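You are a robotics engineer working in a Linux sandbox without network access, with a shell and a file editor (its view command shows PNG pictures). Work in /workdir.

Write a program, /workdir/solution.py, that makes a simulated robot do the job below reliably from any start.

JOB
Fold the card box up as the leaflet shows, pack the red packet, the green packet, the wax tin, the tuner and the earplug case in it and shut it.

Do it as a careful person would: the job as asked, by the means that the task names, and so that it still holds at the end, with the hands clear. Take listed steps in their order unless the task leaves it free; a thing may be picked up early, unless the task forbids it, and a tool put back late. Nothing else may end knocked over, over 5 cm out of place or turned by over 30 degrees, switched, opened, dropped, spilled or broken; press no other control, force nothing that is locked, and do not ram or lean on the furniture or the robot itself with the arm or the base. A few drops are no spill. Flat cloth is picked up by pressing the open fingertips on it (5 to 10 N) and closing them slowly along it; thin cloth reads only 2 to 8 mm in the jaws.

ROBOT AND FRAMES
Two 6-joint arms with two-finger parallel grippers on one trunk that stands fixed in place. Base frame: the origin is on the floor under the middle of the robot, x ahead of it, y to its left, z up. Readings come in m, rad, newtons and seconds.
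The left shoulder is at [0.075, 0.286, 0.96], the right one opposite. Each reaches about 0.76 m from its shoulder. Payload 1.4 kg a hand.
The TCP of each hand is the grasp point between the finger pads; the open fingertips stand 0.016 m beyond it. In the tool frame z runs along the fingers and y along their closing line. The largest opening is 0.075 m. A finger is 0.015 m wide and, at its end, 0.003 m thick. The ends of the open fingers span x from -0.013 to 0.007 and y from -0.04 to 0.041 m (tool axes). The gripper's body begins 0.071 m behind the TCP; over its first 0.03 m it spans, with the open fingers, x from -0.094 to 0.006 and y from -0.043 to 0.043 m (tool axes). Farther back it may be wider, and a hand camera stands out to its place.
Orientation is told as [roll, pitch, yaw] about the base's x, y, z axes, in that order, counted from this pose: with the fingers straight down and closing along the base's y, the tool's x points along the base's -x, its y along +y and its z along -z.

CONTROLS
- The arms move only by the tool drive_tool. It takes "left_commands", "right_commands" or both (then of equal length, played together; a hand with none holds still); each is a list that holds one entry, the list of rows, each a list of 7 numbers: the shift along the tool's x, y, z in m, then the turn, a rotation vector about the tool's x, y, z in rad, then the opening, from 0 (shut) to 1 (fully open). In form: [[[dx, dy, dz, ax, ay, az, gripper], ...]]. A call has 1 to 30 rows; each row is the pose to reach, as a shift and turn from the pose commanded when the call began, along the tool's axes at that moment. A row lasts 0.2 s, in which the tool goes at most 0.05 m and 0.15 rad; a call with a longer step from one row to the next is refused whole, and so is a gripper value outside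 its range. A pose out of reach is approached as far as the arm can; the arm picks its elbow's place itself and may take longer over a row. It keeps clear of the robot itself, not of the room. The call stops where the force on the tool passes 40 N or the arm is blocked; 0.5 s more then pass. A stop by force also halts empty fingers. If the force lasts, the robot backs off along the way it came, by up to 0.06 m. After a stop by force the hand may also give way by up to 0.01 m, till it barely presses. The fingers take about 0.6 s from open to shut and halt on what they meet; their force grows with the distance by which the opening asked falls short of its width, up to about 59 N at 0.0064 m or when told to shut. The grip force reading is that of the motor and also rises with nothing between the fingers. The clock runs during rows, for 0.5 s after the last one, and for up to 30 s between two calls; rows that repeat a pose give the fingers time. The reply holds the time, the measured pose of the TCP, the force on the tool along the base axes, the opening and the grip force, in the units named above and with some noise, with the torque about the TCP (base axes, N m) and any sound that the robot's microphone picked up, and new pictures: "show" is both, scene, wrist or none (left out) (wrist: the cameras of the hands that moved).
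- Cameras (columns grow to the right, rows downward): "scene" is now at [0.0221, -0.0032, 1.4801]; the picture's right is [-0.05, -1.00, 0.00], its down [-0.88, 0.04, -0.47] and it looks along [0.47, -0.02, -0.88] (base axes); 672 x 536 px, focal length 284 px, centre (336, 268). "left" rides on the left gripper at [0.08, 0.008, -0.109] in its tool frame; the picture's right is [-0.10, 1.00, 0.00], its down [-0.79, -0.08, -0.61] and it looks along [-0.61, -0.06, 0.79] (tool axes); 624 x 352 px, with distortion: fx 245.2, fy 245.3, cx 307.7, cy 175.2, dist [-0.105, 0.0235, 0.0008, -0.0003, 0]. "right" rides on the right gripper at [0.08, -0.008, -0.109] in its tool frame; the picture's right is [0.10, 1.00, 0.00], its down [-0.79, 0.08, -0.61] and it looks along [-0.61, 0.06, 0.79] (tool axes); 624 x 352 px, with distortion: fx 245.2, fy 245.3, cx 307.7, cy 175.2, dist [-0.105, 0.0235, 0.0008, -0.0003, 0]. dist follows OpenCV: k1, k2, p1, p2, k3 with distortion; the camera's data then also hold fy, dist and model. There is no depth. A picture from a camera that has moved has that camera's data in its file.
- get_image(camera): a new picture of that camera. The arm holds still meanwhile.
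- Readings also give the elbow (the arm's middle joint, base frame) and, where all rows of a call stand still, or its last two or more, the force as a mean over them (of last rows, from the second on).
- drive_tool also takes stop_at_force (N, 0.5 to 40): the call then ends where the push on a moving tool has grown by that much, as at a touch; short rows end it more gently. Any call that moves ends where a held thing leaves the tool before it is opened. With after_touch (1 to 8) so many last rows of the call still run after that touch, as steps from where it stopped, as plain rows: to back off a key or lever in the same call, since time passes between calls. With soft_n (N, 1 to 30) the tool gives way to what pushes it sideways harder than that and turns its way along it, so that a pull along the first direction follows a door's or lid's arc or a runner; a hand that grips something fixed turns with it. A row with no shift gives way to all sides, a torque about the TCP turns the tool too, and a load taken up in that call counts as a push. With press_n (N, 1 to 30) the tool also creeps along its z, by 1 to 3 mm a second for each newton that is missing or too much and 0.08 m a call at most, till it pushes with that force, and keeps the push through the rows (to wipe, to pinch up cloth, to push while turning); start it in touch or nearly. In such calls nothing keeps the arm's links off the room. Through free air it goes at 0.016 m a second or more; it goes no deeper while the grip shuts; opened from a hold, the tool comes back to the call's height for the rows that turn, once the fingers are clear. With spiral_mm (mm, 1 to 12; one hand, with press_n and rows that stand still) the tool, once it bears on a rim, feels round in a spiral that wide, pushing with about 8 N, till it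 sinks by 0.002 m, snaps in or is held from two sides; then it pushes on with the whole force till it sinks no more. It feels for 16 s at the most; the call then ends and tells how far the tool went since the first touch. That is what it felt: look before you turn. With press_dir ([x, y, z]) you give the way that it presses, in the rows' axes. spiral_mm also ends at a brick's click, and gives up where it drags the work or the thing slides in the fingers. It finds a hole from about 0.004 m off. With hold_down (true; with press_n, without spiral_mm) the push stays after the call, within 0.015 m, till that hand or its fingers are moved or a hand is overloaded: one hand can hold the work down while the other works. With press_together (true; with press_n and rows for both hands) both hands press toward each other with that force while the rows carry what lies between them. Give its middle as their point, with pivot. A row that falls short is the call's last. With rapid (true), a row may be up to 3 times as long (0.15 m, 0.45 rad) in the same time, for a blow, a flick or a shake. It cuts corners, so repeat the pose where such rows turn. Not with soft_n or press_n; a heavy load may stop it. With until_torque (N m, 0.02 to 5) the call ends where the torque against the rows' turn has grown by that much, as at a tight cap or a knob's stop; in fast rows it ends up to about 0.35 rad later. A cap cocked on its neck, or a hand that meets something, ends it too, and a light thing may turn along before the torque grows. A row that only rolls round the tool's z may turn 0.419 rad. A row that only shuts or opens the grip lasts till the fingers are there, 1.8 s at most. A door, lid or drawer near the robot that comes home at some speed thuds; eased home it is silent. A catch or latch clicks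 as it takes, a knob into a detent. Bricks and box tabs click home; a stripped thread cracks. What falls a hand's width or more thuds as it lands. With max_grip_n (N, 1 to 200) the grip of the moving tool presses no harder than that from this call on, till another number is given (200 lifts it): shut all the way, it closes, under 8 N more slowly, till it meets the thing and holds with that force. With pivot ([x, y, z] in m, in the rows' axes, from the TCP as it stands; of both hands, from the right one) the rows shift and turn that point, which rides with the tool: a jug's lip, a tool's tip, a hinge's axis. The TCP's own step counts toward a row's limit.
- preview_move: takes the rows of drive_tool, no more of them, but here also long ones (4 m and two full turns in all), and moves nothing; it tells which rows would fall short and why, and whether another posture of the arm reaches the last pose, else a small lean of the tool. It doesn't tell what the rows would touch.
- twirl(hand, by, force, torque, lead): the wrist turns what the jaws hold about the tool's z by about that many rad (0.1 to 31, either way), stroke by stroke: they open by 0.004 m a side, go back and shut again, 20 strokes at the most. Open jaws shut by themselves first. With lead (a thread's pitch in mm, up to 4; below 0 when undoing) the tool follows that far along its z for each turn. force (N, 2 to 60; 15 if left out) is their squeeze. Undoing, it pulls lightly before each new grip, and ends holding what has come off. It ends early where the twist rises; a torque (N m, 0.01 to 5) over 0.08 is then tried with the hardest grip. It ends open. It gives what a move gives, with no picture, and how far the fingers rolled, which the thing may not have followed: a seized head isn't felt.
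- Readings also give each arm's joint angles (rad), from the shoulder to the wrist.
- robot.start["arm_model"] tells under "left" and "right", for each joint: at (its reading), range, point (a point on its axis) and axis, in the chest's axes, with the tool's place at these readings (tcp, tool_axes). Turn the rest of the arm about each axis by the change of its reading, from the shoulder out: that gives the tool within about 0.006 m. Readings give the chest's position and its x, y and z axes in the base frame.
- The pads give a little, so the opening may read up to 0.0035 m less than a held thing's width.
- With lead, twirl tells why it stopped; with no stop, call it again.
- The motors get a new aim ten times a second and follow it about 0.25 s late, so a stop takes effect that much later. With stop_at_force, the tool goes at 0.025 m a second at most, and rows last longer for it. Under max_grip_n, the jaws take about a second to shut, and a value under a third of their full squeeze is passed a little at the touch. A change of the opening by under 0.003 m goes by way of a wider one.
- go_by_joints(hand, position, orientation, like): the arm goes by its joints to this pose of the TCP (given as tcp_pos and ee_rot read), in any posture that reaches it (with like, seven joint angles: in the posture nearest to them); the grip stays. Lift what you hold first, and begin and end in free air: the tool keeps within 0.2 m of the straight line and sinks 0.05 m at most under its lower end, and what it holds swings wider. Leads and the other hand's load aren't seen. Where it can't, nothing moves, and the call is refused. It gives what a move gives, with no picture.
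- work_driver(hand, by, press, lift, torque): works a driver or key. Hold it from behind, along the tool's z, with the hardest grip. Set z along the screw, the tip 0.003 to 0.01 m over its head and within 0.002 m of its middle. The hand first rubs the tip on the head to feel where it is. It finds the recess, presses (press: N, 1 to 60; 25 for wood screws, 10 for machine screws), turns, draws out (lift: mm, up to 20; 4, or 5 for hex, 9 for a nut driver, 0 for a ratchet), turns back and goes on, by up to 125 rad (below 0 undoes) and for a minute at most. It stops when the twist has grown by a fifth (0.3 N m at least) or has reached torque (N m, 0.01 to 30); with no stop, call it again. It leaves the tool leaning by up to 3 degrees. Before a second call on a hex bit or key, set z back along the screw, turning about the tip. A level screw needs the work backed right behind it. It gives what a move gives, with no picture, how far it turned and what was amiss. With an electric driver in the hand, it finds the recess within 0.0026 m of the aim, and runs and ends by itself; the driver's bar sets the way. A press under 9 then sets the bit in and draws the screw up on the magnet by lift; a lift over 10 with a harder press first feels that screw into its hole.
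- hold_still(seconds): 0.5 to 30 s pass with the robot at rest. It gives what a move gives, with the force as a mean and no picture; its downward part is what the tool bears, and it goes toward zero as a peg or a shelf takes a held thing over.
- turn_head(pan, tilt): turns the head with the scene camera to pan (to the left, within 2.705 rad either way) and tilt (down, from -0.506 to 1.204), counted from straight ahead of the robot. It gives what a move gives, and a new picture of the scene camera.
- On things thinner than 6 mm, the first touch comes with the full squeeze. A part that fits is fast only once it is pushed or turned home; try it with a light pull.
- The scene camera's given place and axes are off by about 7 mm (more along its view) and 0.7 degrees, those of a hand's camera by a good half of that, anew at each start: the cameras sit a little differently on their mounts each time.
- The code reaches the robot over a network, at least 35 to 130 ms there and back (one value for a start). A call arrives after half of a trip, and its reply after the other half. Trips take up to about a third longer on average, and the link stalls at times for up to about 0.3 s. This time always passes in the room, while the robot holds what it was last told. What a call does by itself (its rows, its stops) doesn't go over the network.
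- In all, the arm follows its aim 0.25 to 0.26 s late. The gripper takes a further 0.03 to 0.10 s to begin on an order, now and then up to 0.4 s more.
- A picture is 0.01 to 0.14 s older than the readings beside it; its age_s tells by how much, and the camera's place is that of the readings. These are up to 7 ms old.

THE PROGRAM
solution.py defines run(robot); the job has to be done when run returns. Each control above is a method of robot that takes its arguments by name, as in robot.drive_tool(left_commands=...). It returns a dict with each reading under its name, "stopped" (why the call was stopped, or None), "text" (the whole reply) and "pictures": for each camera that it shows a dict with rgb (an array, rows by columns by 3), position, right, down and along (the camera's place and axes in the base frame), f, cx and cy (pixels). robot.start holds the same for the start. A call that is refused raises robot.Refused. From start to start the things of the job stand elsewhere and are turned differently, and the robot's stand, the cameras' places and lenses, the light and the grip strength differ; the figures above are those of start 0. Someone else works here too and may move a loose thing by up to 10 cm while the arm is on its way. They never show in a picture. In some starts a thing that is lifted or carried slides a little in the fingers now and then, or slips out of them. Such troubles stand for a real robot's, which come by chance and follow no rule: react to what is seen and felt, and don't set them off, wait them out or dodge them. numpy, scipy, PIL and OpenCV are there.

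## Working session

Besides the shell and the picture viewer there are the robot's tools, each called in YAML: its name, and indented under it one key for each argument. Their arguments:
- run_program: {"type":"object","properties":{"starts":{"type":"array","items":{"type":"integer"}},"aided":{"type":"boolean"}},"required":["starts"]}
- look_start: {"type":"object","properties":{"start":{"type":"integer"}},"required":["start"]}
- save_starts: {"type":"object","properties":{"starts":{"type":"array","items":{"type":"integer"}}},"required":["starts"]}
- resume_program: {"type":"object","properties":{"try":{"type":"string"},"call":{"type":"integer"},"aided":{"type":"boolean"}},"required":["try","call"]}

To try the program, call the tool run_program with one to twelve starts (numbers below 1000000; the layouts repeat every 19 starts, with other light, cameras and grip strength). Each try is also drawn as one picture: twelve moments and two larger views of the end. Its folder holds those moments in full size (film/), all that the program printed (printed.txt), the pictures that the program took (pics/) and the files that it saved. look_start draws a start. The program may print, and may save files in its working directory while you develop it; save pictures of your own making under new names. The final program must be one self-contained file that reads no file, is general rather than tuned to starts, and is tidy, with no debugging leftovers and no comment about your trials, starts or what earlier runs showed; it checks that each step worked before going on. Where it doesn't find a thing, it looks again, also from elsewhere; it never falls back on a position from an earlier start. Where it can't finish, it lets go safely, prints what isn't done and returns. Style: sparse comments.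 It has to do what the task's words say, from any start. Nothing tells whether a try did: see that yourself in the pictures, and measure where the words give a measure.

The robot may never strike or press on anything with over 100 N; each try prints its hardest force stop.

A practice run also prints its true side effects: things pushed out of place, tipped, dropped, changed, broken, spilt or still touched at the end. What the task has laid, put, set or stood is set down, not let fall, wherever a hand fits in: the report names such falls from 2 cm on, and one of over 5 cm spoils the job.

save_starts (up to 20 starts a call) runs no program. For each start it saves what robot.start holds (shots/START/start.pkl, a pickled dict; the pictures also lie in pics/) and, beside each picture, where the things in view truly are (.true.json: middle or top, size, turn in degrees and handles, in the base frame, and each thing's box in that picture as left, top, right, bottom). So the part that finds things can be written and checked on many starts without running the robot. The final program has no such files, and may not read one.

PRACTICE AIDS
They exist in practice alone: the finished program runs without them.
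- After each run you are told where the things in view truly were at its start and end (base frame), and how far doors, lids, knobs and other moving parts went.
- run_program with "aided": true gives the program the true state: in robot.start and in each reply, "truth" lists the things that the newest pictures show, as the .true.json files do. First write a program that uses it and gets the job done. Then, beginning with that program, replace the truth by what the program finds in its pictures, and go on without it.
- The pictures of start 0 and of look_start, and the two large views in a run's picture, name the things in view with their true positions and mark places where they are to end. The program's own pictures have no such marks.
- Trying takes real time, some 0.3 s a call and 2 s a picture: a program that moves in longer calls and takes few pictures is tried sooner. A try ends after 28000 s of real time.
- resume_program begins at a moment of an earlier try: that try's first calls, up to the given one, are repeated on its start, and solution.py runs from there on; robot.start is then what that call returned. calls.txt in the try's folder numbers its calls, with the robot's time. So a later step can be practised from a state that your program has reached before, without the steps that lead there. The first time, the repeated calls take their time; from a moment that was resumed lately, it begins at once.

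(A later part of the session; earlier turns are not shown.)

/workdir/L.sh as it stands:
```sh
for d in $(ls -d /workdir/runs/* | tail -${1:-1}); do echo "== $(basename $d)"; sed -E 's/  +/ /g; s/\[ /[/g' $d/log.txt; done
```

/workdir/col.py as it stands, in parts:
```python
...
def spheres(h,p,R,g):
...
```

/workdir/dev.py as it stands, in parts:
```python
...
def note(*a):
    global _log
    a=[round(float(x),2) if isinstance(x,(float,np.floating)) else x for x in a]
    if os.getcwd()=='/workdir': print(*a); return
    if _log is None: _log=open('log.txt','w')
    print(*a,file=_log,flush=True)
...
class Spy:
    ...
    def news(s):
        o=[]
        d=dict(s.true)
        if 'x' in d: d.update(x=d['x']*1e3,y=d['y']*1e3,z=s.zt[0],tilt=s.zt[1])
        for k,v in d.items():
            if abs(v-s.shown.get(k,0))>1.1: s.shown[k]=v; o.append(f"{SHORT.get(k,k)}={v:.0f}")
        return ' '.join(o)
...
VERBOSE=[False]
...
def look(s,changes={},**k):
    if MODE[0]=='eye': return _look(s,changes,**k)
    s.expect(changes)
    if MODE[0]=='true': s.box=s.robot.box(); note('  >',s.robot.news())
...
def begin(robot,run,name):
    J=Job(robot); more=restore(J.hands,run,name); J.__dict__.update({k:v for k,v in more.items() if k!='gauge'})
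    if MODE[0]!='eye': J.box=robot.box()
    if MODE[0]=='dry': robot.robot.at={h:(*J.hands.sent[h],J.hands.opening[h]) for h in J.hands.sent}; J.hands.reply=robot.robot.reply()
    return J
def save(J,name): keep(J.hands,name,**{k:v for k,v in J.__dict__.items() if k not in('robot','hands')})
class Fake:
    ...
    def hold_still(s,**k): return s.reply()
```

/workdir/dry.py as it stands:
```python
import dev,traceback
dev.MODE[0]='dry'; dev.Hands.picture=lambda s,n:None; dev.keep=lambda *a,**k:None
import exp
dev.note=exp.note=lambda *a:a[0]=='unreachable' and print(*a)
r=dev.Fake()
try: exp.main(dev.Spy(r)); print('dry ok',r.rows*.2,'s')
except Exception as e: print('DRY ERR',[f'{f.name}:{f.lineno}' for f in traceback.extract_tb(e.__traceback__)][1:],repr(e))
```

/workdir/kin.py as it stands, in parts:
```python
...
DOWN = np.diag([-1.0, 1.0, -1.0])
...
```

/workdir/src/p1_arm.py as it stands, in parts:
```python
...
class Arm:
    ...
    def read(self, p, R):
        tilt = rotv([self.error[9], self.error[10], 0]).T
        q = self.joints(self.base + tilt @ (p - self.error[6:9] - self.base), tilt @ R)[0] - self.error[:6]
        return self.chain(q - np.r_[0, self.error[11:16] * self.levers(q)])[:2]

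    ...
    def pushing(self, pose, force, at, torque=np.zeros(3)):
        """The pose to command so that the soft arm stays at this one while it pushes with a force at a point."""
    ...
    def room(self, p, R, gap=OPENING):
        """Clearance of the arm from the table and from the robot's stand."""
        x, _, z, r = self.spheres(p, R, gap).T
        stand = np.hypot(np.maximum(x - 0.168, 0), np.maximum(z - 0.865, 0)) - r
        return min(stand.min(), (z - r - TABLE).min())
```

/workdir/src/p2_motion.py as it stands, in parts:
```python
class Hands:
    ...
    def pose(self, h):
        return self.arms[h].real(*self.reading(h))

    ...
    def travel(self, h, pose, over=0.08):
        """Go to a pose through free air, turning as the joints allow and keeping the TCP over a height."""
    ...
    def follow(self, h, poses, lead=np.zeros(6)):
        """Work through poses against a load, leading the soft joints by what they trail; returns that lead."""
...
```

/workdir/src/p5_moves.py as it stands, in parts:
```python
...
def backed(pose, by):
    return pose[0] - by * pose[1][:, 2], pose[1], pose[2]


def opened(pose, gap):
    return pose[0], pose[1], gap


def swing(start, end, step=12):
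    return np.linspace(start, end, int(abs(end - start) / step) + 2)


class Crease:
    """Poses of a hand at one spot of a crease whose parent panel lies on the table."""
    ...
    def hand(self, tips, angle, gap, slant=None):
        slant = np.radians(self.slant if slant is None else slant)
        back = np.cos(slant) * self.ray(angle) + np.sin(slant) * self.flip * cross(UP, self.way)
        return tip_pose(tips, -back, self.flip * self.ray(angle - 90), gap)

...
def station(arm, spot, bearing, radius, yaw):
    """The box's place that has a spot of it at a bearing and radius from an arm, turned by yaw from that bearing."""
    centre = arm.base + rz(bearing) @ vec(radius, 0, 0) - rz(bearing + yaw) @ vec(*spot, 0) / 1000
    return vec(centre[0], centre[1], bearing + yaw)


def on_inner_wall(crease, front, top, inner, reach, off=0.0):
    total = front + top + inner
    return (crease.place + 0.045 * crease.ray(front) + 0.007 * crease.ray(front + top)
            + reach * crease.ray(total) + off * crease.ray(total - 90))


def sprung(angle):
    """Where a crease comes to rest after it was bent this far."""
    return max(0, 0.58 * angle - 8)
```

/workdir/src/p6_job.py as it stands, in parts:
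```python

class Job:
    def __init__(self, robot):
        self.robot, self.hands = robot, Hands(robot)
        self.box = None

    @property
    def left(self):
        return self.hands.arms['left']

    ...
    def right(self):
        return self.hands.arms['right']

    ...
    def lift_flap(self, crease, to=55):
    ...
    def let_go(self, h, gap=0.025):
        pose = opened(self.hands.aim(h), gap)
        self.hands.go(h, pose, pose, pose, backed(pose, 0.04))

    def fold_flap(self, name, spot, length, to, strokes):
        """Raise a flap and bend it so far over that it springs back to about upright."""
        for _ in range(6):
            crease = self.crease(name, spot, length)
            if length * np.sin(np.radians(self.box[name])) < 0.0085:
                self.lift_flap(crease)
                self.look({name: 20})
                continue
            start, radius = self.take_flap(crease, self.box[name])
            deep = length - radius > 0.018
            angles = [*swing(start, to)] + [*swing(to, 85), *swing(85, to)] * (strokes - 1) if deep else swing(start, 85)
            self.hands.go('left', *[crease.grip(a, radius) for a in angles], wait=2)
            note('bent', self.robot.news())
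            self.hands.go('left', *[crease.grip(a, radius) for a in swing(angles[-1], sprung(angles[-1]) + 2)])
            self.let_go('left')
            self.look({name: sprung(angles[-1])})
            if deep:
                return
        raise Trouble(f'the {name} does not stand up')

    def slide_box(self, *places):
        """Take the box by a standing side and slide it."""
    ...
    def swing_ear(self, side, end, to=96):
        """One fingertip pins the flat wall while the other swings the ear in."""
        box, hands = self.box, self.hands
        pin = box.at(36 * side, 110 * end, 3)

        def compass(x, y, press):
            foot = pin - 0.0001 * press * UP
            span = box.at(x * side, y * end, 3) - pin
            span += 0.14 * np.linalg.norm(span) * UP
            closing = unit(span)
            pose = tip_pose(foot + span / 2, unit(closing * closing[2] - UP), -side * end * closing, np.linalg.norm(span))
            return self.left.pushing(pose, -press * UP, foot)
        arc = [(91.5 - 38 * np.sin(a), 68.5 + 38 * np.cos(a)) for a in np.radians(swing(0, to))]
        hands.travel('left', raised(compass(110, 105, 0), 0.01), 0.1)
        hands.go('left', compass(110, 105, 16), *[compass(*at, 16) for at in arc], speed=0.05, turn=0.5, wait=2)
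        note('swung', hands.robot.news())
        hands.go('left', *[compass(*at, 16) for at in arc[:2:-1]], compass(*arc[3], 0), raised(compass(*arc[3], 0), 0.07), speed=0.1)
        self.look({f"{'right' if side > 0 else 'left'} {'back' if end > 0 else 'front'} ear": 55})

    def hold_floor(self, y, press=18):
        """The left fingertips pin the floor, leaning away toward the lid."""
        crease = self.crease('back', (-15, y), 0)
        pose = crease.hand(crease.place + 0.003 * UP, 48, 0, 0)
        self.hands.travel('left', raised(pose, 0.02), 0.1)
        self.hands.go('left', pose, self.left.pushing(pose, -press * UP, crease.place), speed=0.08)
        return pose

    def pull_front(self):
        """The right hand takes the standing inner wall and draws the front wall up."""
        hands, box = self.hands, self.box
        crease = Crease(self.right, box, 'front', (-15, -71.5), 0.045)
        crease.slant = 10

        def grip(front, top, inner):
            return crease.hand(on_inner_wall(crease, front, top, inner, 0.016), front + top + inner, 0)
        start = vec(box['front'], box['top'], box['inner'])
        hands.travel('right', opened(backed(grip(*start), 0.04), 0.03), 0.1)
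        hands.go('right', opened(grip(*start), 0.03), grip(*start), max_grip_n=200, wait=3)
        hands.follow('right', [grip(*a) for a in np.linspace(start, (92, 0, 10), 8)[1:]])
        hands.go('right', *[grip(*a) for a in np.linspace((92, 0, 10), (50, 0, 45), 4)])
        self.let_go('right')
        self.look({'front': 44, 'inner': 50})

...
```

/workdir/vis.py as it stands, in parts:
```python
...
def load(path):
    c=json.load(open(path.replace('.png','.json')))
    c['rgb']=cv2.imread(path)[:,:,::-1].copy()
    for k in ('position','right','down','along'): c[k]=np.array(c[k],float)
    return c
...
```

```bash
cd /workdir; python3 - <<'E'
import re
s=open('src/p6_job.py').read()
s=s.replace("def fold_flap(self, name, spot, length, to, strokes):","def fold_flap(self, name, spot, length, to=140):")
s=s.replace("""            angles = [*swing(start, to)] + [*swing(to, 85), *swing(85, to)] * (strokes - 1) if deep else swing(start, 85)
            self.hands.go('left', *[crease.grip(a, radius) for a in angles], wait=2)
""","""            angles = swing(start, to if deep else 85)
            self.hands.go('left', *[crease.grip(a, radius) for a in angles], wait=2)
            if deep:
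                self.robot.hold_still(seconds=SETTING)
""")
s=s.replace("swing(angles[-1], sprung(angles[-1]) + 2)","swing(angles[-1], sprung(angles[-1]) + (10 if deep else 2))")
s=s.replace("        note('swung', hands.robot.news())\n","        self.robot.hold_still(seconds=SETTING)\n        note('swung', hands.robot.news())\n")
i=s.index("        hands.follow('right', [grip(*a) for a in np.linspace(start, (92")
s=s[:i]+'''        hands.follow('right', [grip(*a) for a in np.linspace(start, (75, 0, 40), 7)[1:]])
        hands.go('right', *[grip(*a) for a in np.linspace((75, 0, 40), (32, 0, 75), 4)])
        self.let_go('right')
        self.look({'front': 30, 'inner': 72})

    def roll_front(self):
        """One fingertip pushes the front wall up, then the other rolls the inner wall over and down."""
        hands, box = self.hands, self.box
        crease = Crease(self.right, box, 'front', (-15, -71.5), 0.045)

        def span(y, z, angle, gap):
            return crease.hand(box.at(-15, y, z) + gap / 2000 * crease.ray(angle + 90), angle, gap / 1000, 10)
        start = span(-108, 14, 45, 75)
        hands.travel('right', backed(start, 0.06), 0.1)
        hands.go('right', start)
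        hands.follow('right', [span(*k) for k in ((-100, 20, 45, 75), (-88, 25, 45, 75), (-76, 25, 45, 75), (-74, 25, 45, 66),
                                                  (-74, 25, 49, 46), (-74, 25, 58, 40), (-74, 25, 68, 35), (-74, 23, 78, 29),
                                                  (-74, 20, 85, 24), (-73, 16, 90, 18), (-73, 12, 90, 10))])
'''
s=s.replace("class Job:","SETTING = 25\n\n\nclass Job:")
open('src/p6_job.py','w').write(s)
E
cat > exp.py <<'E'
from dev import *
def main(robot):
    J=begin(robot,'021_start6','cal');H=J.hands;h='left'
    J.fold_flap('left side',(-91.5,20),.045)
    J.slide_box(station(J.left,(91.5,20),-22,.31,-90))
    J.fold_flap('right side',(91.5,20),.045)
    J.slide_box(vec(.34,.2,-50),vec(.35,.19,10)); save(J,'sides')
    J.swing_ear(1,-1,112);J.swing_ear(-1,-1,110)
    J.slide_box(station(J.left,(-22,-116.5),0,.28,0))
    J.fold_flap('inner',(-22,-123.5),.0425,148)
    J.slide_box(vec(.35,.17,10)); save(J,'curled')
    VERBOSE[0]=True
    J.hold_floor(35);J.pull_front(); save(J,'pulled')
    J.roll_front(); save(J,'rolled')
E
python3 dry.py
```

```text
unreachable (0, 4, array([344.9,  96.5, 800.5]), array([ 58.6,  82.9,  13.8,  95.8, 113.9,  49.1]))
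DRY ERR ['main:13', 'pull_front:132', 'go:77', 'move:49'] Trouble('the right hand cannot reach')
```

resume_program:
  try: "021_start6"
  call: 44
  aided: true

```text
start 6: the program ran to its end; ended at 417 s after 99 calls; force stops 0; side effects: kit box is still touched; kit box inner is still touched; picture: runs/045_start6/film.png
truly, at the start (base frame, m): card box middle [0.347, 0.179, 0.721], turned -74.0 degrees; red packet middle [0.553, -0.138, 0.734], turned -120.0 degrees; card box inside top [0.349, 0.179, 0.723], turned -74.0 degrees; green packet middle [0.509, -0.216, 0.734], turned -120.0 degrees; wax tin middle [0.494, -0.102, 0.734], turned -120.0 degrees; tuner middle [0.449, -0.18, 0.734], turned -120.0 degrees; earplug case middle [0.412, -0.108, 0.734], turned -120.0 degrees; card box right side middle [0.379, 0.069, 0.721], turned to 0.0 degrees (shut 90.0, open 0.0); card box back wall middle [0.438, 0.205, 0.721], turned to -0.0 degrees (shut 90.0, open 0.0); card box right back ear middle [0.469, 0.095, 0.721], turned to 0.0 degrees (shut 90.0, open 0.0); card box front wall middle [0.257, 0.152, 0.721], turned to -0.0 degrees (shut 90.0, open 0.0); card box right front ear middle [0.286, 0.042, 0.721], turned to -0.0 degrees (shut 90.0, open 0.0); card box wall top middle [0.232, 0.145, 0.721], turned to -0.0 degrees (shut 90.0, open 0.0); card box left side middle [0.316, 0.288, 0.721], turned to 0.0 degrees (shut 90.0, open 0.0); card box inner wall middle [0.207, 0.138, 0.721], turned to 0.0 degrees (shut 90.0, open 0.0); card box lid middle [0.523, 0.229, 0.721], turned to 0.0 degrees (shut 90.0, open 0.0)
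truly, at the end (base frame, m): card box middle [0.347, 0.152, 0.722], turned 7.0 degrees; red packet middle [0.553, -0.138, 0.734], turned -120.0 degrees; card box inside top [0.347, 0.153, 0.723], turned 7.0 degrees; green packet middle [0.509, -0.216, 0.734], turned -120.0 degrees; wax tin middle [0.494, -0.102, 0.734], turned -120.0 degrees; tuner middle [0.449, -0.18, 0.734], turned -120.0 degrees; earplug case middle [0.412, -0.108, 0.734], turned -120.0 degrees; card box inner wall middle [0.358, 0.051, 0.777], turned to 69.5 degrees (shut 90.0, open 0.0); card box wall top middle [0.359, 0.044, 0.755], turned to 1.3 degrees (shut 90.0, open 0.0); card box back wall middle [0.336, 0.245, 0.721], turned to 0.4 degrees (shut 90.0, open 0.0); card box front wall middle [0.357, 0.064, 0.737], turned to 41.6 degrees (shut 90.0, open 0.0); card box left front ear middle [0.286, 0.07, 0.75], turned to 76.9 degrees (shut 90.0, open 0.0); card box left side middle [0.251, 0.141, 0.744], turned to 76.4 degrees (shut 90.0, open 0.0); card box left back ear middle [0.24, 0.234, 0.743], turned to -0.8 degrees (shut 90.0, open 0.0); card box right front ear middle [0.424, 0.084, 0.75], turned to 73.6 degrees (shut 90.0, open 0.0); card box right side middle [0.442, 0.163, 0.744], turned to 78.1 degrees (shut 90.0, open 0.0)
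truly, parts that move: card box right side turns from 90 (shut) to 0 (open) degrees: 0 at the start, 0 to 138.5 on the way, 78.1 at the end; card box back wall turns from 90 (shut) to 0 (open) degrees: -0 at the start, -0.5 to 1.2 on the way, 0.4 at the end; card box right back ear turns from 90 (shut) to 0 (open) degrees: 0 at the start, -5.9 to 0.5 on the way, -0.8 at the end; card box front wall turns from 90 (shut) to 0 (open) degrees: -0 at the start, -0.3 to 41.6 on the way, 41.6 at the end; card box right front ear turns from 90 (shut) to 0 (open) degrees: -0 at the start, -5.7 to 121.8 on the way, 73.6 at the end; card box wall top turns from 90 (shut) to 0 (open) degrees: -0 at the start, -0.6 to 11.1 on the way, 1.3 at the end; card box left side turns from 90 (shut) to 0 (open) degrees: 0 at the start, 0 to 138.3 on the way, 76.4 at the end; card box inner wall turns from 90 (shut) to 0 (open) degrees: 0 at the start, 0 to 138.4 on the way, 69.5 at the end
```

```bash
cd /workdir; sh L.sh
```

```text
== 045_start6
lift 55.0 40.8 x=348 y=178 yaw=-74 ls=53
 > ls=22
took 5 18.12 2.2 y=176 ls=34
bent x=350 ls=138 lbe=-6 lfe=-5
 > ls=82 lbe=-1 lfe=-1
 > x=360 y=255 yaw=-111
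lift 55.0 41.1 rs=54
 > rs=23
took 0 19.22 2.1 y=257 rs=35
bent y=255 rs=138 rbe=-6 rfe=-6
 > rs=83 rbe=-1 rfe=-1
 > x=353 y=172 yaw=9
KEEP sides 45
swung rs=81 rfe=122
 > x=355 y=175 rfe=72
swung x=353 ls=76 lfe=130
 > lfe=77
 > x=358 y=397 yaw=1
lift 55.0 39.5 top=6 inner=48
 > top=-1 inner=20
took 0 13.67 2.4 y=400 top=4 inner=30
bent y=402 top=11 inner=71
 > top=1 inner=35
took 0 28.0 2.1 x=360 y=404
bent x=357 y=400 rfe=76 top=9 inner=138
 > rfe=72 top=-0 inner=83
 > x=353 y=158 yaw=10
KEEP curled 89
90 l(-14.7,34.3,25.4) e(0,-1,1) F(-1,0,2) g0.0/38 
91 l(-14.9,39.0,1.7) e(5,-27,34) F(-1,1,21) g0.0/38 
92 r(-25.0,-130.1,59.8) e(-1,-1,3) F(1,1,1) g30.1/0 
93 r(-20.9,-124.9,21.6) e(-4,-1,4) F(-3,-1,2) g2.2/51 
94 r(-20.4,-123.7,27.4) e(-3,-2,-2) F(-3,-3,-1) g2.2/51 front=5
95 r(-20.3,-119.8,33.6) e(-6,-5,-8) F(-7,-6,-2) g2.2/51 front=12 top=1 inner=81
96 r(-18.8,-114.4,46.9) e(-7,-9,-9) F(-8,-8,-2) g2.2/51 front=25 inner=74
97 r(-18.1,-106.0,57.6) e(-7,-14,-8) F(-7,-6,-3) g2.2/51 rs=79 front=38 inner=65 z=2
98 r(-18.9,-102.5,60.4) e(-0,-17,-8) F(-1,-6,-5) g2.2/51 back=1 front=41 rfe=73
99 r(-21.2,-100.4,57.7) e(11,-8,-9) F(3,-3,-2) g2.2/51 x=347 y=152 yaw=7 rs=78 inner=70
unreachable (0, 4, array([344.3, 100.5, 800.5]), array([58.8, 83. , 13.8, 96.3, 113.7, 50.3]))
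ERR ['main:13', 'pull_front:132', 'go:77', 'move:49'] Trouble('the right hand cannot reach')
```

```bash
cd /workdir; python3 - <<'E'
s=open('src/p6_job.py').read()
i=s.index("    def pull_front"); j=s.index("    def roll_front")
s=s[:i]+s[j:]
s=s.replace("start = span(-108, 14, 45, 75)","start = span(-112, 7, 45, 75)").replace("((-100, 20, 45, 75),","((-103, 14, 45, 75), (-96, 20, 45, 75),")
open('src/p6_job.py','w').write(s)
E
cat > exp.py <<'E'
from dev import *
def main(robot):
    J=begin(robot,'045_start6','curled');H=J.hands;h='left'
    J.slide_box(station(J.left,(-22,-116.5),0,.28,0))
    J.lift_flap(J.crease('front',(-18,-71.5),.0535));J.look({'front':22})
    J.slide_box(vec(.33,.17,0)); save(J,'curled')
    VERBOSE[0]=True
    J.hold_floor(35)
    J.roll_front(); save(J,'rolled')
E
python3 dry.py
```

```text
dry ok 35.0 s
```

resume_program:
  try: "045_start6"
  call: 133
  aided: true

```text
start 6: the program ran to its end; ended at 464 s after 35 calls; force stops 0; side effects: kit box is still touched; kit box front is still touched; kit box roll is still touched; kit box inner is still touched; picture: runs/046_start6/film.png
truly, at the start (base frame, m): card box middle [0.347, 0.179, 0.721], turned -74.0 degrees; red packet middle [0.553, -0.138, 0.734], turned -120.0 degrees; card box inside top [0.349, 0.179, 0.723], turned -74.0 degrees; green packet middle [0.509, -0.216, 0.734], turned -120.0 degrees; wax tin middle [0.494, -0.102, 0.734], turned -120.0 degrees; tuner middle [0.449, -0.18, 0.734], turned -120.0 degrees; earplug case middle [0.412, -0.108, 0.734], turned -120.0 degrees; card box right side middle [0.379, 0.069, 0.721], turned to 0.0 degrees (shut 90.0, open 0.0); card box back wall middle [0.438, 0.205, 0.721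], turned to -0.0 degrees (shut 90.0, open 0.0); card box right back ear middle [0.469, 0.095, 0.721], turned to 0.0 degrees (shut 90.0, open 0.0); card box front wall middle [0.257, 0.152, 0.721], turned to -0.0 degrees (shut 90.0, open 0.0); card box right front ear middle [0.286, 0.042, 0.721], turned to -0.0 degrees (shut 90.0, open 0.0); card box wall top middle [0.232, 0.145, 0.721], turned to -0.0 degrees (shut 90.0, open 0.0); card box left side middle [0.316, 0.288, 0.721], turned to 0.0 degrees (shut 90.0, open 0.0); card box inner wall middle [0.207, 0.138, 0.721], turned to 0.0 degrees (shut 90.0, open 0.0); card box lid middle [0.523, 0.229, 0.721], turned to 0.0 degrees (shut 90.0, open 0.0)
truly, at the end (base frame, m): card box middle [0.331, 0.161, 0.721], turned 1.0 degrees; red packet middle [0.553, -0.138, 0.734], turned -120.0 degrees; card box inside top [0.331, 0.163, 0.723], turned 1.0 degrees; green packet middle [0.509, -0.216, 0.734], turned -120.0 degrees; wax tin middle [0.494, -0.102, 0.734], turned -120.0 degrees; tuner middle [0.449, -0.18, 0.734], turned -120.0 degrees; earplug case middle [0.412, -0.108, 0.734], turned -120.0 degrees; card box inner wall middle [0.333, 0.105, 0.776], turned to 92.8 degrees (shut 90.0, open 0.0); card box front wall middle [0.333, 0.087, 0.744], turned to 83.6 degrees (shut 90.0, open 0.0); card box wall top middle [0.333, 0.084, 0.77], turned to -3.7 degrees (shut 90.0, open 0.0); card box back wall middle [0.329, 0.255, 0.721], turned to 0.1 degrees (shut 90.0, open 0.0); card box left front ear middle [0.264, 0.092, 0.75], turned to 91.4 degrees (shut 90.0, open 0.0); card box left side middle [0.235, 0.158, 0.743], turned to 76.0 degrees (shut 90.0, open 0.0); card box left back ear middle [0.232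, 0.252, 0.743], turned to -0.8 degrees (shut 90.0, open 0.0); card box right side middle [0.429, 0.163, 0.743], turned to 74.1 degrees (shut 90.0, open 0.0); card box right back ear middle [0.427, 0.257, 0.743], turned to -0.8 degrees (shut 90.0, open 0.0)
truly, parts that move: card box right side turns from 90 (shut) to 0 (open) degrees: 0 at the start, 0 to 138.5 on the way, 74.1 at the end; card box back wall turns from 90 (shut) to 0 (open) degrees: -0 at the start, -0.5 to 1.1 on the way, 0.1 at the end; card box right back ear turns from 90 (shut) to 0 (open) degrees: 0 at the start, -5.9 to 0.5 on the way, -0.8 at the end; card box front wall turns from 90 (shut) to 0 (open) degrees: -0 at the start, -0.3 to 83.6 on the way, 83.6 at the end; card box right front ear turns from 90 (shut) to 0 (open) degrees: -0 at the start, -5.7 to 121.8 on the way, 100.2 at the end; card box wall top turns from 90 (shut) to 0 (open) degrees: -0 at the start, -3.9 to 11.1 on the way, -3.7 at the end; card box left side turns from 90 (shut) to 0 (open) degrees: 0 at the start, 0 to 138.3 on the way, 76 at the end; card box inner wall turns from 90 (shut) to 0 (open) degrees: 0 at the start, 0 to 138.4 on the way, 92.8 at the end
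```

```bash
cd /workdir; sh L.sh
```

```text
== 046_start6
 > x=358 y=398 rs=80 rfe=72 ls=76 inner=82 lfe=77
lift 55.0 48.4 rs=75 front=53 rfe=77 top=5 inner=97
 > y=400 front=22 rfe=72 top=1 inner=83
 > x=331 y=159
KEEP curled 19
20 l(-12.2,35.2,25.8) e(3,0,1) F(-1,-0,3) g0.0/39 
21 l(-13.9,38.2,2.0) e(2,-25,34) F(0,-2,16) g0.0/39 
22 r(-24.1,-128.5,77.3) e(1,-1,2) F(1,-1,1) g74.9/0 
23 r(-16.8,-87.3,36.4) e(-2,-2,3) F(-2,-3,2) g74.9/0 
24 r(-16.7,-81.6,38.0) e(-2,-5,-2) F(-0,-2,-4) g74.9/0 
25 r(-16.7,-75.4,39.6) e(-3,-10,-9) F(-2,-4,0) g74.9/0 front=30
26 r(-16.7,-66.2,45.1) e(-4,-14,-15) F(-0,-3,-2) g74.9/0 front=41
27 r(-16.2,-60.0,45.0) e(-4,-23,-21) F(-1,-6,0) g74.9/0 front=47
28 r(-15.9,-59.3,38.7) e(-5,-30,-30) F(-4,-9,2) g66.5/2 rs=74
29 r(-15.9,-63.8,32.5) e(-5,-37,-36) F(-0,-8,-1) g47.1/3 front=51 rfe=74
30 r(-16.0,-61.9,29.8) e(-6,-44,-39) F(0,-8,0) g42.2/14 front=57 rfe=77 top=-1 inner=90 lfe=79
31 r(-14.7,-59.9,28.9) e(-6,-48,-38) F(-2,-10,0) g41.5/50 front=65 rfe=80 top=-4 inner=93 lfe=82
32 r(-15.2,-56.2,28.4) e(-6,-46,-30) F(-1,-9,0) g41.3/49 front=73 rfe=85 lfe=84 z=2
33 r(-14.7,-53.4,26.3) e(-5,-39,-21) F(0,-8,-1) g41.3/50 front=79 rfe=94 lfe=86
34 r(-13.9,-53.4,22.7) e(-4,-29,-11) F(1,-5,0) g41.3/48 y=161 front=84 rfe=100 lfe=91 z=-0
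35 r(-13.7,-53.9,22.4) e(-3,-15,-1) F(3,1,1) g41.3/49 
KEEP rolled 35
```

```bash
cd /workdir; python3 - <<'E'
s=open('src/p6_job.py').read()
i=s.index("        def span(y, z")
s=s[:i]+'''        def raising(front):
            tip = crease.place + 0.038 * crease.ray(front) + 0.002 * crease.ray(front - 90)
            return crease.hand(tip + 0.035 * crease.ray(135), 45, 0.07, 10)

        def rolling(front, top, inner, reach, angle):
            tip, across, out = on_inner_wall(crease, front, top, inner, reach, 0.0015), crease.ray(angle - 90), crease.ray(front - 90)
            gap = (CARD / 2 - (tip - crease.place) @ out) / (across @ out)
            return crease.hand(tip + gap / 2 * across, angle, gap, 10)
        hands.travel('right', backed(raising(12), 0.06), 0.1)
        hands.go('right', raising(12), max_grip_n=30)
        hands.follow('right', [*map(raising, (30, 45, 60, 72, 82, 85, 85)), *(rolling(*k) for k in (
            (85, 0, 80, 0.03, 52), (86, 0, 92, 0.03, 60), (87, 0, 104, 0.03, 68), (88, 0, 116, 0.03, 76), (89, 5, 125, 0.03, 84),
            (90, 15, 130, 0.03, 90), (90, 45, 120, 0.03, 90), (90, 90, 90, 0.028, 90), (90, 90, 100, 0.028, 90)))])
'''
open('src/p6_job.py','w').write(s)
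E
cat > exp.py <<'E'
from dev import *
def main(robot):
    J=begin(robot,'046_start6','curled');H=J.hands;h='left'
    VERBOSE[0]=True
    J.hold_floor(35)
    J.roll_front(); J.let_go('right'); save(J,'rolled')
E
python3 dry.py
```

```text
dry ok 14.0 s
```

resume_program:
  try: "046_start6"
  call: 152
  aided: true

```text
start 6: the program ran to its end; ended at 468 s after 19 calls; force stops 0; side effects: kit box is still touched; kit box inner is still touched; picture: runs/047_start6/film.png
truly, at the start (base frame, m): card box middle [0.347, 0.179, 0.721], turned -74.0 degrees; red packet middle [0.553, -0.138, 0.734], turned -120.0 degrees; card box inside top [0.349, 0.179, 0.723], turned -74.0 degrees; green packet middle [0.509, -0.216, 0.734], turned -120.0 degrees; wax tin middle [0.494, -0.102, 0.734], turned -120.0 degrees; tuner middle [0.449, -0.18, 0.734], turned -120.0 degrees; earplug case middle [0.412, -0.108, 0.734], turned -120.0 degrees; card box right side middle [0.379, 0.069, 0.721], turned to 0.0 degrees (shut 90.0, open 0.0); card box back wall middle [0.438, 0.205, 0.721], turned to -0.0 degrees (shut 90.0, open 0.0); card box right back ear middle [0.469, 0.095, 0.721], turned to 0.0 degrees (shut 90.0, open 0.0); card box front wall middle [0.257, 0.152, 0.721], turned to -0.0 degrees (shut 90.0, open 0.0); card box right front ear middle [0.286, 0.042, 0.721], turned to -0.0 degrees (shut 90.0, open 0.0); card box wall top middle [0.232, 0.145, 0.721], turned to -0.0 degrees (shut 90.0, open 0.0); card box left side middle [0.316, 0.288, 0.721], turned to 0.0 degrees (shut 90.0, open 0.0); card box inner wall middle [0.207, 0.138, 0.721], turned to 0.0 degrees (shut 90.0, open 0.0); card box lid middle [0.523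, 0.229, 0.721], turned to 0.0 degrees (shut 90.0, open 0.0)
truly, at the end (base frame, m): card box middle [0.328, 0.165, 0.721], turned 0.0 degrees; red packet middle [0.553, -0.138, 0.734], turned -120.0 degrees; card box inside top [0.328, 0.167, 0.723], turned 0.0 degrees; green packet middle [0.509, -0.216, 0.734], turned -120.0 degrees; wax tin middle [0.494, -0.102, 0.734], turned -120.0 degrees; tuner middle [0.449, -0.18, 0.734], turned -120.0 degrees; earplug case middle [0.412, -0.108, 0.734], turned -120.0 degrees; card box wall top middle [0.329, 0.085, 0.769], turned to 4.3 degrees (shut 90.0, open 0.0); card box inner wall middle [0.328, 0.107, 0.772], turned to 95.9 degrees (shut 90.0, open 0.0); card box front wall middle [0.328, 0.089, 0.744], turned to 80.1 degrees (shut 90.0, open 0.0); card box back wall middle [0.327, 0.259, 0.721], turned to 0.0 degrees (shut 90.0, open 0.0); card box left front ear middle [0.261, 0.095, 0.749], turned to 87.2 degrees (shut 90.0, open 0.0); card box left side middle [0.232, 0.164, 0.744], turned to 79.4 degrees (shut 90.0, open 0.0); card box right front ear middle [0.396, 0.096, 0.749], turned to 87.2 degrees (shut 90.0, open 0.0); card box left back ear middle [0.231, 0.258, 0.743], turned to -0.8 degrees (shut 90.0, open 0.0); card box right side middle [0.424, 0.165, 0.744], turned to 79.5 degrees (shut 90.0, open 0.0)
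truly, parts that move: card box right side turns from 90 (shut) to 0 (open) degrees: 0 at the start, 0 to 80.2 on the way, 79.5 at the end; card box back wall turns from 90 (shut) to 0 (open) degrees: -0 at the start, -0.4 to 0.4 on the way, 0 at the end; card box right back ear turns from 90 (shut) to 0 (open) degrees: 0 at the start, -0.8 to 0 on the way, -0.8 at the end; card box front wall turns from 90 (shut) to 0 (open) degrees: -0 at the start, -0 to 93.4 on the way, 80.1 at the end; card box right front ear turns from 90 (shut) to 0 (open) degrees: -0 at the start, -0 to 103.1 on the way, 87.2 at the end; card box wall top turns from 90 (shut) to 0 (open) degrees: -0 at the start, -0.3 to 6.5 on the way, 4.3 at the end; card box left side turns from 90 (shut) to 0 (open) degrees: 0 at the start, 0 to 79.4 on the way, 79.4 at the end; card box inner wall turns from 90 (shut) to 0 (open) degrees: 0 at the start, 0 to 97.4 on the way, 95.9 at the end
```

```bash
cd /workdir; sh L.sh
```

```text
== 047_start6
1 l(-12.0,35.3,26.3) e(3,0,2) F(-1,-0,1) g0.0/40 x=331 y=159 rs=76 front=22 rfe=72 ls=76 inner=83 lfe=77
2 l(-13.6,37.9,1.7) e(2,-25,34) F(-1,-1,18) g0.0/40 
3 r(-22.6,-126.3,75.1) e(3,-0,1) F(1,0,3) g71.8/0 
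4 r(-16.5,-85.4,34.9) e(-2,-1,3) F(-2,-2,2) g70.2/0 
5 r(-16.5,-85.8,38.0) e(-1,-5,-5) F(-0,-1,-0) g70.2/0 front=24
6 r(-17.1,-81.1,45.0) e(-3,-10,-11) F(0,-2,-2) g70.3/0 front=32
7 r(-16.9,-73.4,51.8) e(-4,-15,-17) F(1,-4,0) g70.0/2 front=44
8 r(-16.3,-69.2,53.8) e(-5,-22,-25) F(-0,-6,-3) g70.1/1 rs=74 front=48 rfe=74
9 r(-16.2,-61.8,57.7) e(-5,-29,-30) F(1,-5,-3) g70.6/2 front=62 rfe=79 lfe=80
10 r(-16.6,-52.3,62.1) e(-5,-27,-32) F(1,-4,-3) g70.7/2 front=81 rfe=88 inner=81 lfe=87
11 r(-16.4,-51.7,62.5) e(-7,-27,-33) F(-0,-5,-3) g70.7/2 front=82 rfe=90
12 r(-14.9,-55.3,59.2) e(-8,-23,-24) F(3,-2,-2) g36.8/3 front=93 rfe=103 inner=77 lfe=104
13 r(-14.5,-55.1,55.1) e(-8,-22,-15) F(-2,-7,1) g35.2/2 rfe=102 lfe=102
14 r(-13.7,-54.7,54.6) e(-7,-20,-2) F(-3,-6,4) g32.7/1 rs=76 rfe=100 lfe=100
15 r(-12.4,-54.5,53.1) e(-5,-16,14) F(-3,-10,9) g31.5/8 top=3 inner=81 lfe=99
16 r(-12.4,-54.1,52.1) e(-2,-11,33) F(-4,-9,15) g29.2/15 rs=78 front=92 ls=77 inner=85
17 r(-12.7,-55.8,51.5) e(1,-4,55) F(-3,-11,20) g26.0/20 top=5
18 r(-12.4,-58.0,49.2) e(4,6,78) F(-1,-5,29) g21.4/22 rs=79 top=6 ls=79
19 r(-11.3,-72.6,56.0) e(0,0,0) F(2,1,4) g11.7/0 x=328 y=165 front=80 rfe=87 top=4 inner=96 lfe=87 stopped in row 2 (right hand): the arm was blocked; the commanded pose is now the measured
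ERR ['main:6', 'roll_front:135', 'follow:113'] Trouble('the card resists too hard')
```

```bash
cd /workdir
python3 - <<'E'
s=open('src/p6_job.py').read()
i=s.index("    def roll_front")
s=s[:i]+'''    def hold_side(self, side, press=15):
        """The left hand grips a side, sets it upright and holds the box down by it."""
        crease = self.crease('right side' if side > 0 else 'left side', (91.5 * side, 15), 0.045)
        crease.flip = side
        start, upright = (crease.hand(crease.place + 0.02 * crease.ray(a), a, 0, 25) for a in (80, 93))
        self.hands.travel('left', opened(backed(start, 0.04), 0.03), 0.1)
        self.hands.go('left', opened(start, 0.03), start, max_grip_n=200, wait=3)
        self.hands.go('left', self.left.pushing(upright, -press * UP - 2 * crease.way, upright[0]), speed=0.08)
        return upright

'''+s[i:]
i=s.index("        hands.follow('right', [*map(raising")
s=s[:i]+'''        hands.follow('right', map(raising, (35, 55, 70, 82, 88, 88)))
        inward = -crease.way

        def lean(pose, push, press):
            hands.go('right', self.right.pushing(pose, push * inward - press * UP, pose[0]), speed=0.06)
        lean(rolling(90, 0, 80, 0.03, 55), 7, 0)
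        lean(rolling(90, 0, 88, 0.03, 55), 7, 14)
        hands.go('left', held)
        self.let_go('left')
        held = self.hold_side(-1, 5)
        for k in ((90, 0, 104, 0.03, 68), (90, 0, 116, 0.03, 76), (90, 5, 125, 0.03, 84),
                  (90, 15, 130, 0.03, 90), (90, 45, 120, 0.03, 90), (90, 90, 90, 0.028, 90), (90, 90, 100, 0.028, 90)):
            lean(rolling(*k), 4, 8)
'''
s=s.replace("        hands.travel('right', backed(raising(12)","        held = self.hold_side(1)\n        hands.travel('right', backed(raising(12)")
open('src/p6_job.py','w').write(s)
E
cat > exp.py <<'E'
from dev import *
def main(robot):
    J=begin(robot,'046_start6','curled');H=J.hands;h='left'
    VERBOSE[0]=True
    J.roll_front(); J.let_go('right'); save(J,'rolled')
E
python3 dry.py
```

```text
NEAR 0.028
NEAR 0.028
NEAR 0.019
NEAR 0.007
NEAR -0.013
NEAR -0.033
NEAR -0.039
NEAR -0.036
NEAR -0.033
NEAR -0.032
NEAR -0.04
dry ok 18.6 s
```

resume_program:
  try: "046_start6"
  call: 152
  aided: true

```text
start 6: the program ran to its end; ended at 461 s after 13 calls; force stops 0; side effects: kit box right side is still touched; picture: runs/048_start6/film.png
truly, at the start (base frame, m): card box middle [0.347, 0.179, 0.721], turned -74.0 degrees; red packet middle [0.553, -0.138, 0.734], turned -120.0 degrees; card box inside top [0.349, 0.179, 0.723], turned -74.0 degrees; green packet middle [0.509, -0.216, 0.734], turned -120.0 degrees; wax tin middle [0.494, -0.102, 0.734], turned -120.0 degrees; tuner middle [0.449, -0.18, 0.734], turned -120.0 degrees; earplug case middle [0.412, -0.108, 0.734], turned -120.0 degrees; card box right side middle [0.379, 0.069, 0.721], turned to 0.0 degrees (shut 90.0, open 0.0); card box back wall middle [0.438, 0.205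, 0.721], turned to -0.0 degrees (shut 90.0, open 0.0); card box right back ear middle [0.469, 0.095, 0.721], turned to 0.0 degrees (shut 90.0, open 0.0); card box front wall middle [0.257, 0.152, 0.721], turned to -0.0 degrees (shut 90.0, open 0.0); card box right front ear middle [0.286, 0.042, 0.721], turned to -0.0 degrees (shut 90.0, open 0.0); card box wall top middle [0.232, 0.145, 0.721], turned to -0.0 degrees (shut 90.0, open 0.0); card box left side middle [0.316, 0.288, 0.721], turned to 0.0 degrees (shut 90.0, open 0.0); card box inner wall middle [0.207, 0.138, 0.721], turned to 0.0 degrees (shut 90.0, open 0.0); card box lid middle [0.523, 0.229, 0.721], turned to 0.0 degrees (shut 90.0, open 0.0)
truly, at the end (base frame, m): card box middle [0.331, 0.158, 0.721], turned 0.0 degrees; red packet middle [0.553, -0.138, 0.734], turned -120.0 degrees; card box inside top [0.331, 0.159, 0.723], turned 0.0 degrees; wax tin middle [0.494, -0.102, 0.734], turned -120.0 degrees; earplug case middle [0.412, -0.108, 0.734], turned -120.0 degrees; card box right side middle [0.421, 0.158, 0.744], turned to 91.8 degrees (shut 90.0, open 0.0); card box left front ear middle [0.261, 0.083, 0.75], turned to 77.1 degrees (shut 90.0, open 0.0); card box front wall middle [0.331, 0.063, 0.722], turned to 1.8 degrees (shut 90.0, open 0.0); card box inner wall middle [0.331, 0.032, 0.745], turned to 82.6 degrees (shut 90.0, open 0.0); card box right back ear middle [0.422, 0.251, 0.744], turned to -0.8 degrees (shut 90.0, open 0.0); card box wall top middle [0.331, 0.038, 0.723], turned to 0.4 degrees (shut 90.0, open 0.0); card box right front ear middle [0.394, 0.082, 0.743], turned to 75.3 degrees (shut 90.0, open 0.0); card box left side middle [0.234, 0.158, 0.744],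 turned to 76.2 degrees (shut 90.0, open 0.0); card box back wall middle [0.33, 0.252, 0.721], turned to 0.2 degrees (shut 90.0, open 0.0); card box right lid wing middle [0.434, 0.344, 0.722], turned to 0.2 degrees (shut 90.0, open 0.0); card box left back ear middle [0.233, 0.251, 0.743], turned to -0.8 degrees (shut 90.0, open 0.0)
truly, parts that move: card box right side turns from 90 (shut) to 0 (open) degrees: 0 at the start, 0 to 92.1 on the way, 91.8 at the end; card box back wall turns from 90 (shut) to 0 (open) degrees: -0 at the start, -0.2 to 0.2 on the way, 0.2 at the end; card box right back ear turns from 90 (shut) to 0 (open) degrees: 0 at the start, -0.8 to 0 on the way, -0.8 at the end; card box front wall turns from 90 (shut) to 0 (open) degrees: -0 at the start, -0.1 to 22.1 on the way, 1.8 at the end; card box right front ear turns from 90 (shut) to 0 (open) degrees: -0 at the start, -0 to 75.3 on the way, 75.3 at the end; card box wall top turns from 90 (shut) to 0 (open) degrees: -0 at the start, -0 to 6.7 on the way, 0.4 at the end; card box left side turns from 90 (shut) to 0 (open) degrees: 0 at the start, 0 to 76.2 on the way, 76.2 at the end; card box inner wall turns from 90 (shut) to 0 (open) degrees: 0 at the start, 0 to 136.3 on the way, 82.6 at the end
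```

```bash
cd /workdir; sh L.sh
```

```text
== 048_start6
1 l(101.0,32.0,60.2) e(-0,0,3) F(0,-0,-0) g29.7/0 x=331 y=159 rs=76 front=22 rfe=72 ls=76 inner=83 lfe=77
2 l(98.9,22.8,32.8) e(2,5,12) F(1,2,6) g1.8/51 x=329 y=156 rs=79
3 l(89.2,23.1,30.1) e(48,-10,40) F(1,4,25) g1.8/51 rs=92 front=2 rfe=70
4 r(-21.3,-124.4,74.3) e(2,-1,0) F(-0,1,3) g72.1/0 
5 r(-17.2,-90.3,35.8) e(-4,-9,4) F(-1,-7,7) g69.6/0 front=-0 rfe=73 top=4 inner=136
6 r(-16.6,-89.3,36.7) e(-3,-13,-9) F(2,-4,-1) g69.7/1 
7 r(-17.1,-87.6,36.7) e(-5,-31,-28) F(0,-8,2) g70.3/2 top=5 inner=134
8 r(-17.6,-68.0,53.6) e(-6,-34,-35) F(0,-6,-1) g70.1/1 y=158 front=2 rfe=75 top=7 inner=136
9 r(-8.4,-23.5,96.0) e(0,-4,-5) F(-0,-0,-0) g69.5/0 top=0 inner=83
10 r(-12.5,-38.8,75.2) e(-0,3,3) F(-1,-1,2) g69.5/0 
11 r(-12.1,-46.6,66.8) e(1,4,5) F(-0,1,1) g69.5/0 
12 r(-10.7,-25.2,77.8) e(0,-0,1) F(0,-2,-2) g39.8/0 
13 r(-27.1,-59.0,30.1) e(0,0,0) F(0,1,1) g37.5/0 x=331 right hand out of reach, approached as far as the arm can: row 6 (row 6: the arm would mee
ERR ['main:5', 'roll_front:152', 'lean:150', 'go:77', 'move:52', 'drive:45', 'drive:73'] Trouble('a move fell short')
```

```bash
cd /workdir
python3 - <<'E'
s=open('src/p6_job.py').read()
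i=s.index("    def hold_side"); j=s.index("    def roll_front")
s=s[:i]+'''    def push_side(self, side):
        """The left fingertips push a side upright."""
        crease = self.crease('back', (0, 0), 0)
        outside, inside = (crease.hand(self.box.at(x * side, 35, 30), 50, 0, 20 * side) for x in (118, 82))
        self.hands.travel('left', outside, 0.09)
        self.hands.go('left', inside, speed=0.05, wait=2)
        self.hands.go('left', outside)

'''+s[j:]
s=s.replace("held = self.hold_side(1)","held = self.hold_floor(35)")
s=s.replace("""        self.let_go('left')
        held = self.hold_side(-1, 5)
""","""        self.push_side(1)
        self.push_side(-1)
        self.hold_floor(45)
""")
open('src/p6_job.py','w').write(s)
E
python3 dry.py
```

```text
dry ok 24.400000000000002 s
```

resume_program:
  try: "046_start6"
  call: 152
  aided: true

```text
start 6: the program ran to its end; ended at 461 s after 12 calls; force stops 0; side effects: kit box is still touched; kit box front is still touched; kit box inner is still touched; picture: runs/049_start6/film.png
truly, at the start (base frame, m): card box middle [0.347, 0.179, 0.721], turned -74.0 degrees; red packet middle [0.553, -0.138, 0.734], turned -120.0 degrees; card box inside top [0.349, 0.179, 0.723], turned -74.0 degrees; green packet middle [0.509, -0.216, 0.734], turned -120.0 degrees; wax tin middle [0.494, -0.102, 0.734], turned -120.0 degrees; tuner middle [0.449, -0.18, 0.734], turned -120.0 degrees; earplug case middle [0.412, -0.108, 0.734], turned -120.0 degrees; card box right side middle [0.379, 0.069, 0.721], turned to 0.0 degrees (shut 90.0, open 0.0); card box back wall middle [0.438, 0.205, 0.721], turned to -0.0 degrees (shut 90.0, open 0.0); card box right back ear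 middle [0.469, 0.095, 0.721], turned to 0.0 degrees (shut 90.0, open 0.0); card box front wall middle [0.257, 0.152, 0.721], turned to -0.0 degrees (shut 90.0, open 0.0); card box right front ear middle [0.286, 0.042, 0.721], turned to -0.0 degrees (shut 90.0, open 0.0); card box wall top middle [0.232, 0.145, 0.721], turned to -0.0 degrees (shut 90.0, open 0.0); card box left side middle [0.316, 0.288, 0.721], turned to 0.0 degrees (shut 90.0, open 0.0); card box inner wall middle [0.207, 0.138, 0.721], turned to 0.0 degrees (shut 90.0, open 0.0); card box lid middle [0.523, 0.229, 0.721], turned to 0.0 degrees (shut 90.0, open 0.0)
truly, at the end (base frame, m): card box middle [0.331, 0.159, 0.721], turned 1.0 degrees; red packet middle [0.553, -0.138, 0.734], turned -120.0 degrees; card box inside top [0.331, 0.161, 0.723], turned 1.0 degrees; wax tin middle [0.494, -0.102, 0.734], turned -120.0 degrees; earplug case middle [0.412, -0.108, 0.734], turned -120.0 degrees; card box wall top middle [0.331, 0.09, 0.77], turned to 0.8 degrees (shut 90.0, open 0.0); card box inner wall middle [0.331, 0.112, 0.776], turned to 78.7 degrees (shut 90.0, open 0.0); card box front wall middle [0.331, 0.089, 0.744], turned to 92.8 degrees (shut 90.0, open 0.0); card box back wall middle [0.329, 0.253, 0.721], turned to 0.1 degrees (shut 90.0, open 0.0); card box left front ear middle [0.262, 0.096, 0.75], turned to 100.9 degrees (shut 90.0, open 0.0); card box right front ear middle [0.401, 0.097, 0.75], turned to 100.7 degrees (shut 90.0, open 0.0); card box left side middle [0.234, 0.158, 0.743], turned to 76.0 degrees (shut 90.0, open 0.0); card box left back ear middle [0.232, 0.252, 0.743], turned to -0.8 degrees (shut 90.0, open 0.0); card box right side middle [0.428,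 0.16, 0.743], turned to 75.6 degrees (shut 90.0, open 0.0); card box right back ear middle [0.427, 0.254, 0.743], turned to -0.8 degrees (shut 90.0, open 0.0); card box lid middle [0.328, 0.342, 0.722], turned to -0.1 degrees (shut 90.0, open 0.0)
truly, parts that move: card box right side turns from 90 (shut) to 0 (open) degrees: 0 at the start, 0 to 75.6 on the way, 75.6 at the end; card box back wall turns from 90 (shut) to 0 (open) degrees: -0 at the start, -0.2 to 0.1 on the way, 0.1 at the end; card box right back ear turns from 90 (shut) to 0 (open) degrees: 0 at the start, -0.8 to 0 on the way, -0.8 at the end; card box front wall turns from 90 (shut) to 0 (open) degrees: -0 at the start, -0 to 92.8 on the way, 92.8 at the end; card box right front ear turns from 90 (shut) to 0 (open) degrees: -0 at the start, -0 to 100.7 on the way, 100.7 at the end; card box wall top turns from 90 (shut) to 0 (open) degrees: -0 at the start, -0.4 to 1 on the way, 0.8 at the end; card box left side turns from 90 (shut) to 0 (open) degrees: 0 at the start, 0 to 76.2 on the way, 76 at the end; card box inner wall turns from 90 (shut) to 0 (open) degrees: 0 at the start, 0 to 82.8 on the way, 78.7 at the end
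```

```bash
cd /workdir; sh L.sh
```

```text
== 049_start6
1 l(-12.2,35.1,26.1) e(3,0,2) F(0,-0,1) g0.0/40 x=331 y=159 rs=76 front=22 rfe=72 ls=76 inner=83 lfe=77
2 l(-13.9,37.9,1.8) e(2,-25,34) F(1,-2,16) g0.0/40 
3 r(-24.1,-125.4,75.1) e(1,1,1) F(1,-0,1) g69.8/0 
4 r(-16.4,-86.6,34.7) e(-1,-2,3) F(-2,-1,3) g69.8/0 
5 r(-16.8,-84.1,40.5) e(-2,-5,-6) F(-1,1,-3) g69.8/0 front=26
6 r(-16.5,-78.1,47.9) e(-3,-12,-13) F(0,-2,-2) g70.1/1 front=37
7 r(-16.2,-70.3,52.4) e(-3,-19,-21) F(-0,-4,1) g70.2/1 front=47 rfe=73
8 r(-15.5,-63.7,56.3) e(-3,-27,-28) F(-1,-8,-3) g70.5/2 rs=73 front=57 rfe=77 lfe=79
9 r(-16.5,-52.3,62.1) e(-3,-27,-30) F(-2,-6,-0) g70.5/2 front=81 rfe=88 inner=81 lfe=87
10 r(-16.0,-51.0,62.9) e(-4,-28,-31) F(-0,-6,-2) g70.6/3 front=83 rfe=90
11 r(-16.7,-51.1,56.3) e(-4,-24,-20) F(-2,-6,2) g48.0/2 rs=75 front=92 rfe=100 inner=77 lfe=99
12 r(-18.7,-55.0,47.6) e(0,0,0) F(1,-3,10) g38.2/3 inner=79 lfe=101 right hand out of reach, approached as far as the arm can: row 7 (row 7: the arm would mee
ERR ['main:5', 'roll_front:150', 'lean:148', 'go:77', 'move:52', 'drive:45', 'drive:73'] Trouble('a move fell short')
```

```bash
cd /workdir; cat > t12.py <<'E'
from dev import *
import sys
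for run in sys.argv[1:]:
    h=pickle.load(open(glob.glob(f'runs/{run}*')[0]+'/hist.pkl','rb'))
    r=h[-1][2]
    print([l for l in r['text'].split('\n') if 'reach' in l])
    S=[]
    for k in('left','right'):
        R=Rotation.from_euler('xyz', r[k + '_ee_rot']).as_matrix() @ DOWN
        S.append(Arm(k).spheres(vec(*r[k+'_tcp_pos']),R,r[k+'_finger_gap'])); print(k,vec(*r[k+'_tcp_pos'])*1e3,R[:,0]*100,R[:,2]*100,Arm(k).room(vec(*r[k+'_tcp_pos']),R))
    a,b=S;d=np.linalg.norm(a[:,None,:3]-b[None,:,:3],axis=2)-a[:,None,3]-b[None,:,3];print(d.min(),np.unravel_index(d.argmin(),d.shape))
E
python3 t12.py 048 049; cat col.py | head -30
```

```text
["right hand out of reach, approached as far as the arm can: row 6 (row 6: the arm would meet the robot's body; short by 0.006 m and 0.017 rad)"]
left [418.3 181.  769.1] [  4.9  89.5 -44.3] [ 10.1 -44.6 -88.9] 0.06810135635766801
right [289.7 109.9 773. ] [-97.9   7.2 -19.3] [ 19.7  59.7 -77.8] -0.011565462580170556
0.036316888721635354 (np.int64(10), np.int64(3))
["right hand out of reach, approached as far as the arm can: row 7 (row 7: the arm would meet the robot's body; short by 0.012 m and 0.035 rad)"]
left [312.7 207.5 732.1] [-99.7  -0.2  -8.2] [  6.3 -66.2 -74.7] 0.0010192274071220142
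right [298.8 113.8 791. ] [-97.5   8.7 -20.5] [ 21.4  62.2 -75.3] -0.0041271101217807485
0.10964874361314128 (np.int64(11), np.int64(0))
from kin import *
NAMES=['tip','fmid','fbase','fbase2','body','motor','cam','stalk','m5','m4','fore']
RAD=np.array([.003,.01,.015,.015,.018,.03,.02,.008,.033,.04,.035])
def spheres(h,p,R,g):
    q,_=ik(h,p,R); _,_,(S,E,P,W)=fk(h,q)
    L=[];y=g*0.0375
    for s in (1,-1):
        L+=[(0,(-.003,s*(y+.001),.013)),(1,(-.005,s*(y+.002),-.01)),(1,(-.005,s*(y+.006),-.035)),(1,(-.02,s*(y+.006),-.035)),(2,(-.003,s*(y+.01),-.06)),(3,(-.05,s*(y+.01),-.065))]
        L+=[(4,(x,s*.027,-.086)) for x in (-.01,-.044,-.078)]
    L+=[(5,(-.044,0,z)) for z in (-.11,-.14,-.175)]+[(6,(.088,.008*SIDE[h],-.12)),(7,(.04,0,-.135))]
    K=[k for k,_ in L];X=[p+R@v for _,v in L]
    d=(W-P)/0.074;n=np.cross(UP,P-S);n/=np.linalg.norm(n);a=np.cross(d,n)
    K+=[8,9];X+=[W+a*0.06,P]
    for t in (.15,.3,.45,.6,.75,.9): K.append(10);X.append(P+(E-P)*t)
    return np.array(X),np.array(K)
def clear(h,p,R,g=1):
    X,K=spheres(h,p,R,g);r=RAD[K]
    return (np.hypot(np.maximum(X[:,0]-0.168,0),np.maximum(0,X[:,2]-0.865))-r).min(),(X[:,2]-r-0.72)[K>1].min()
```

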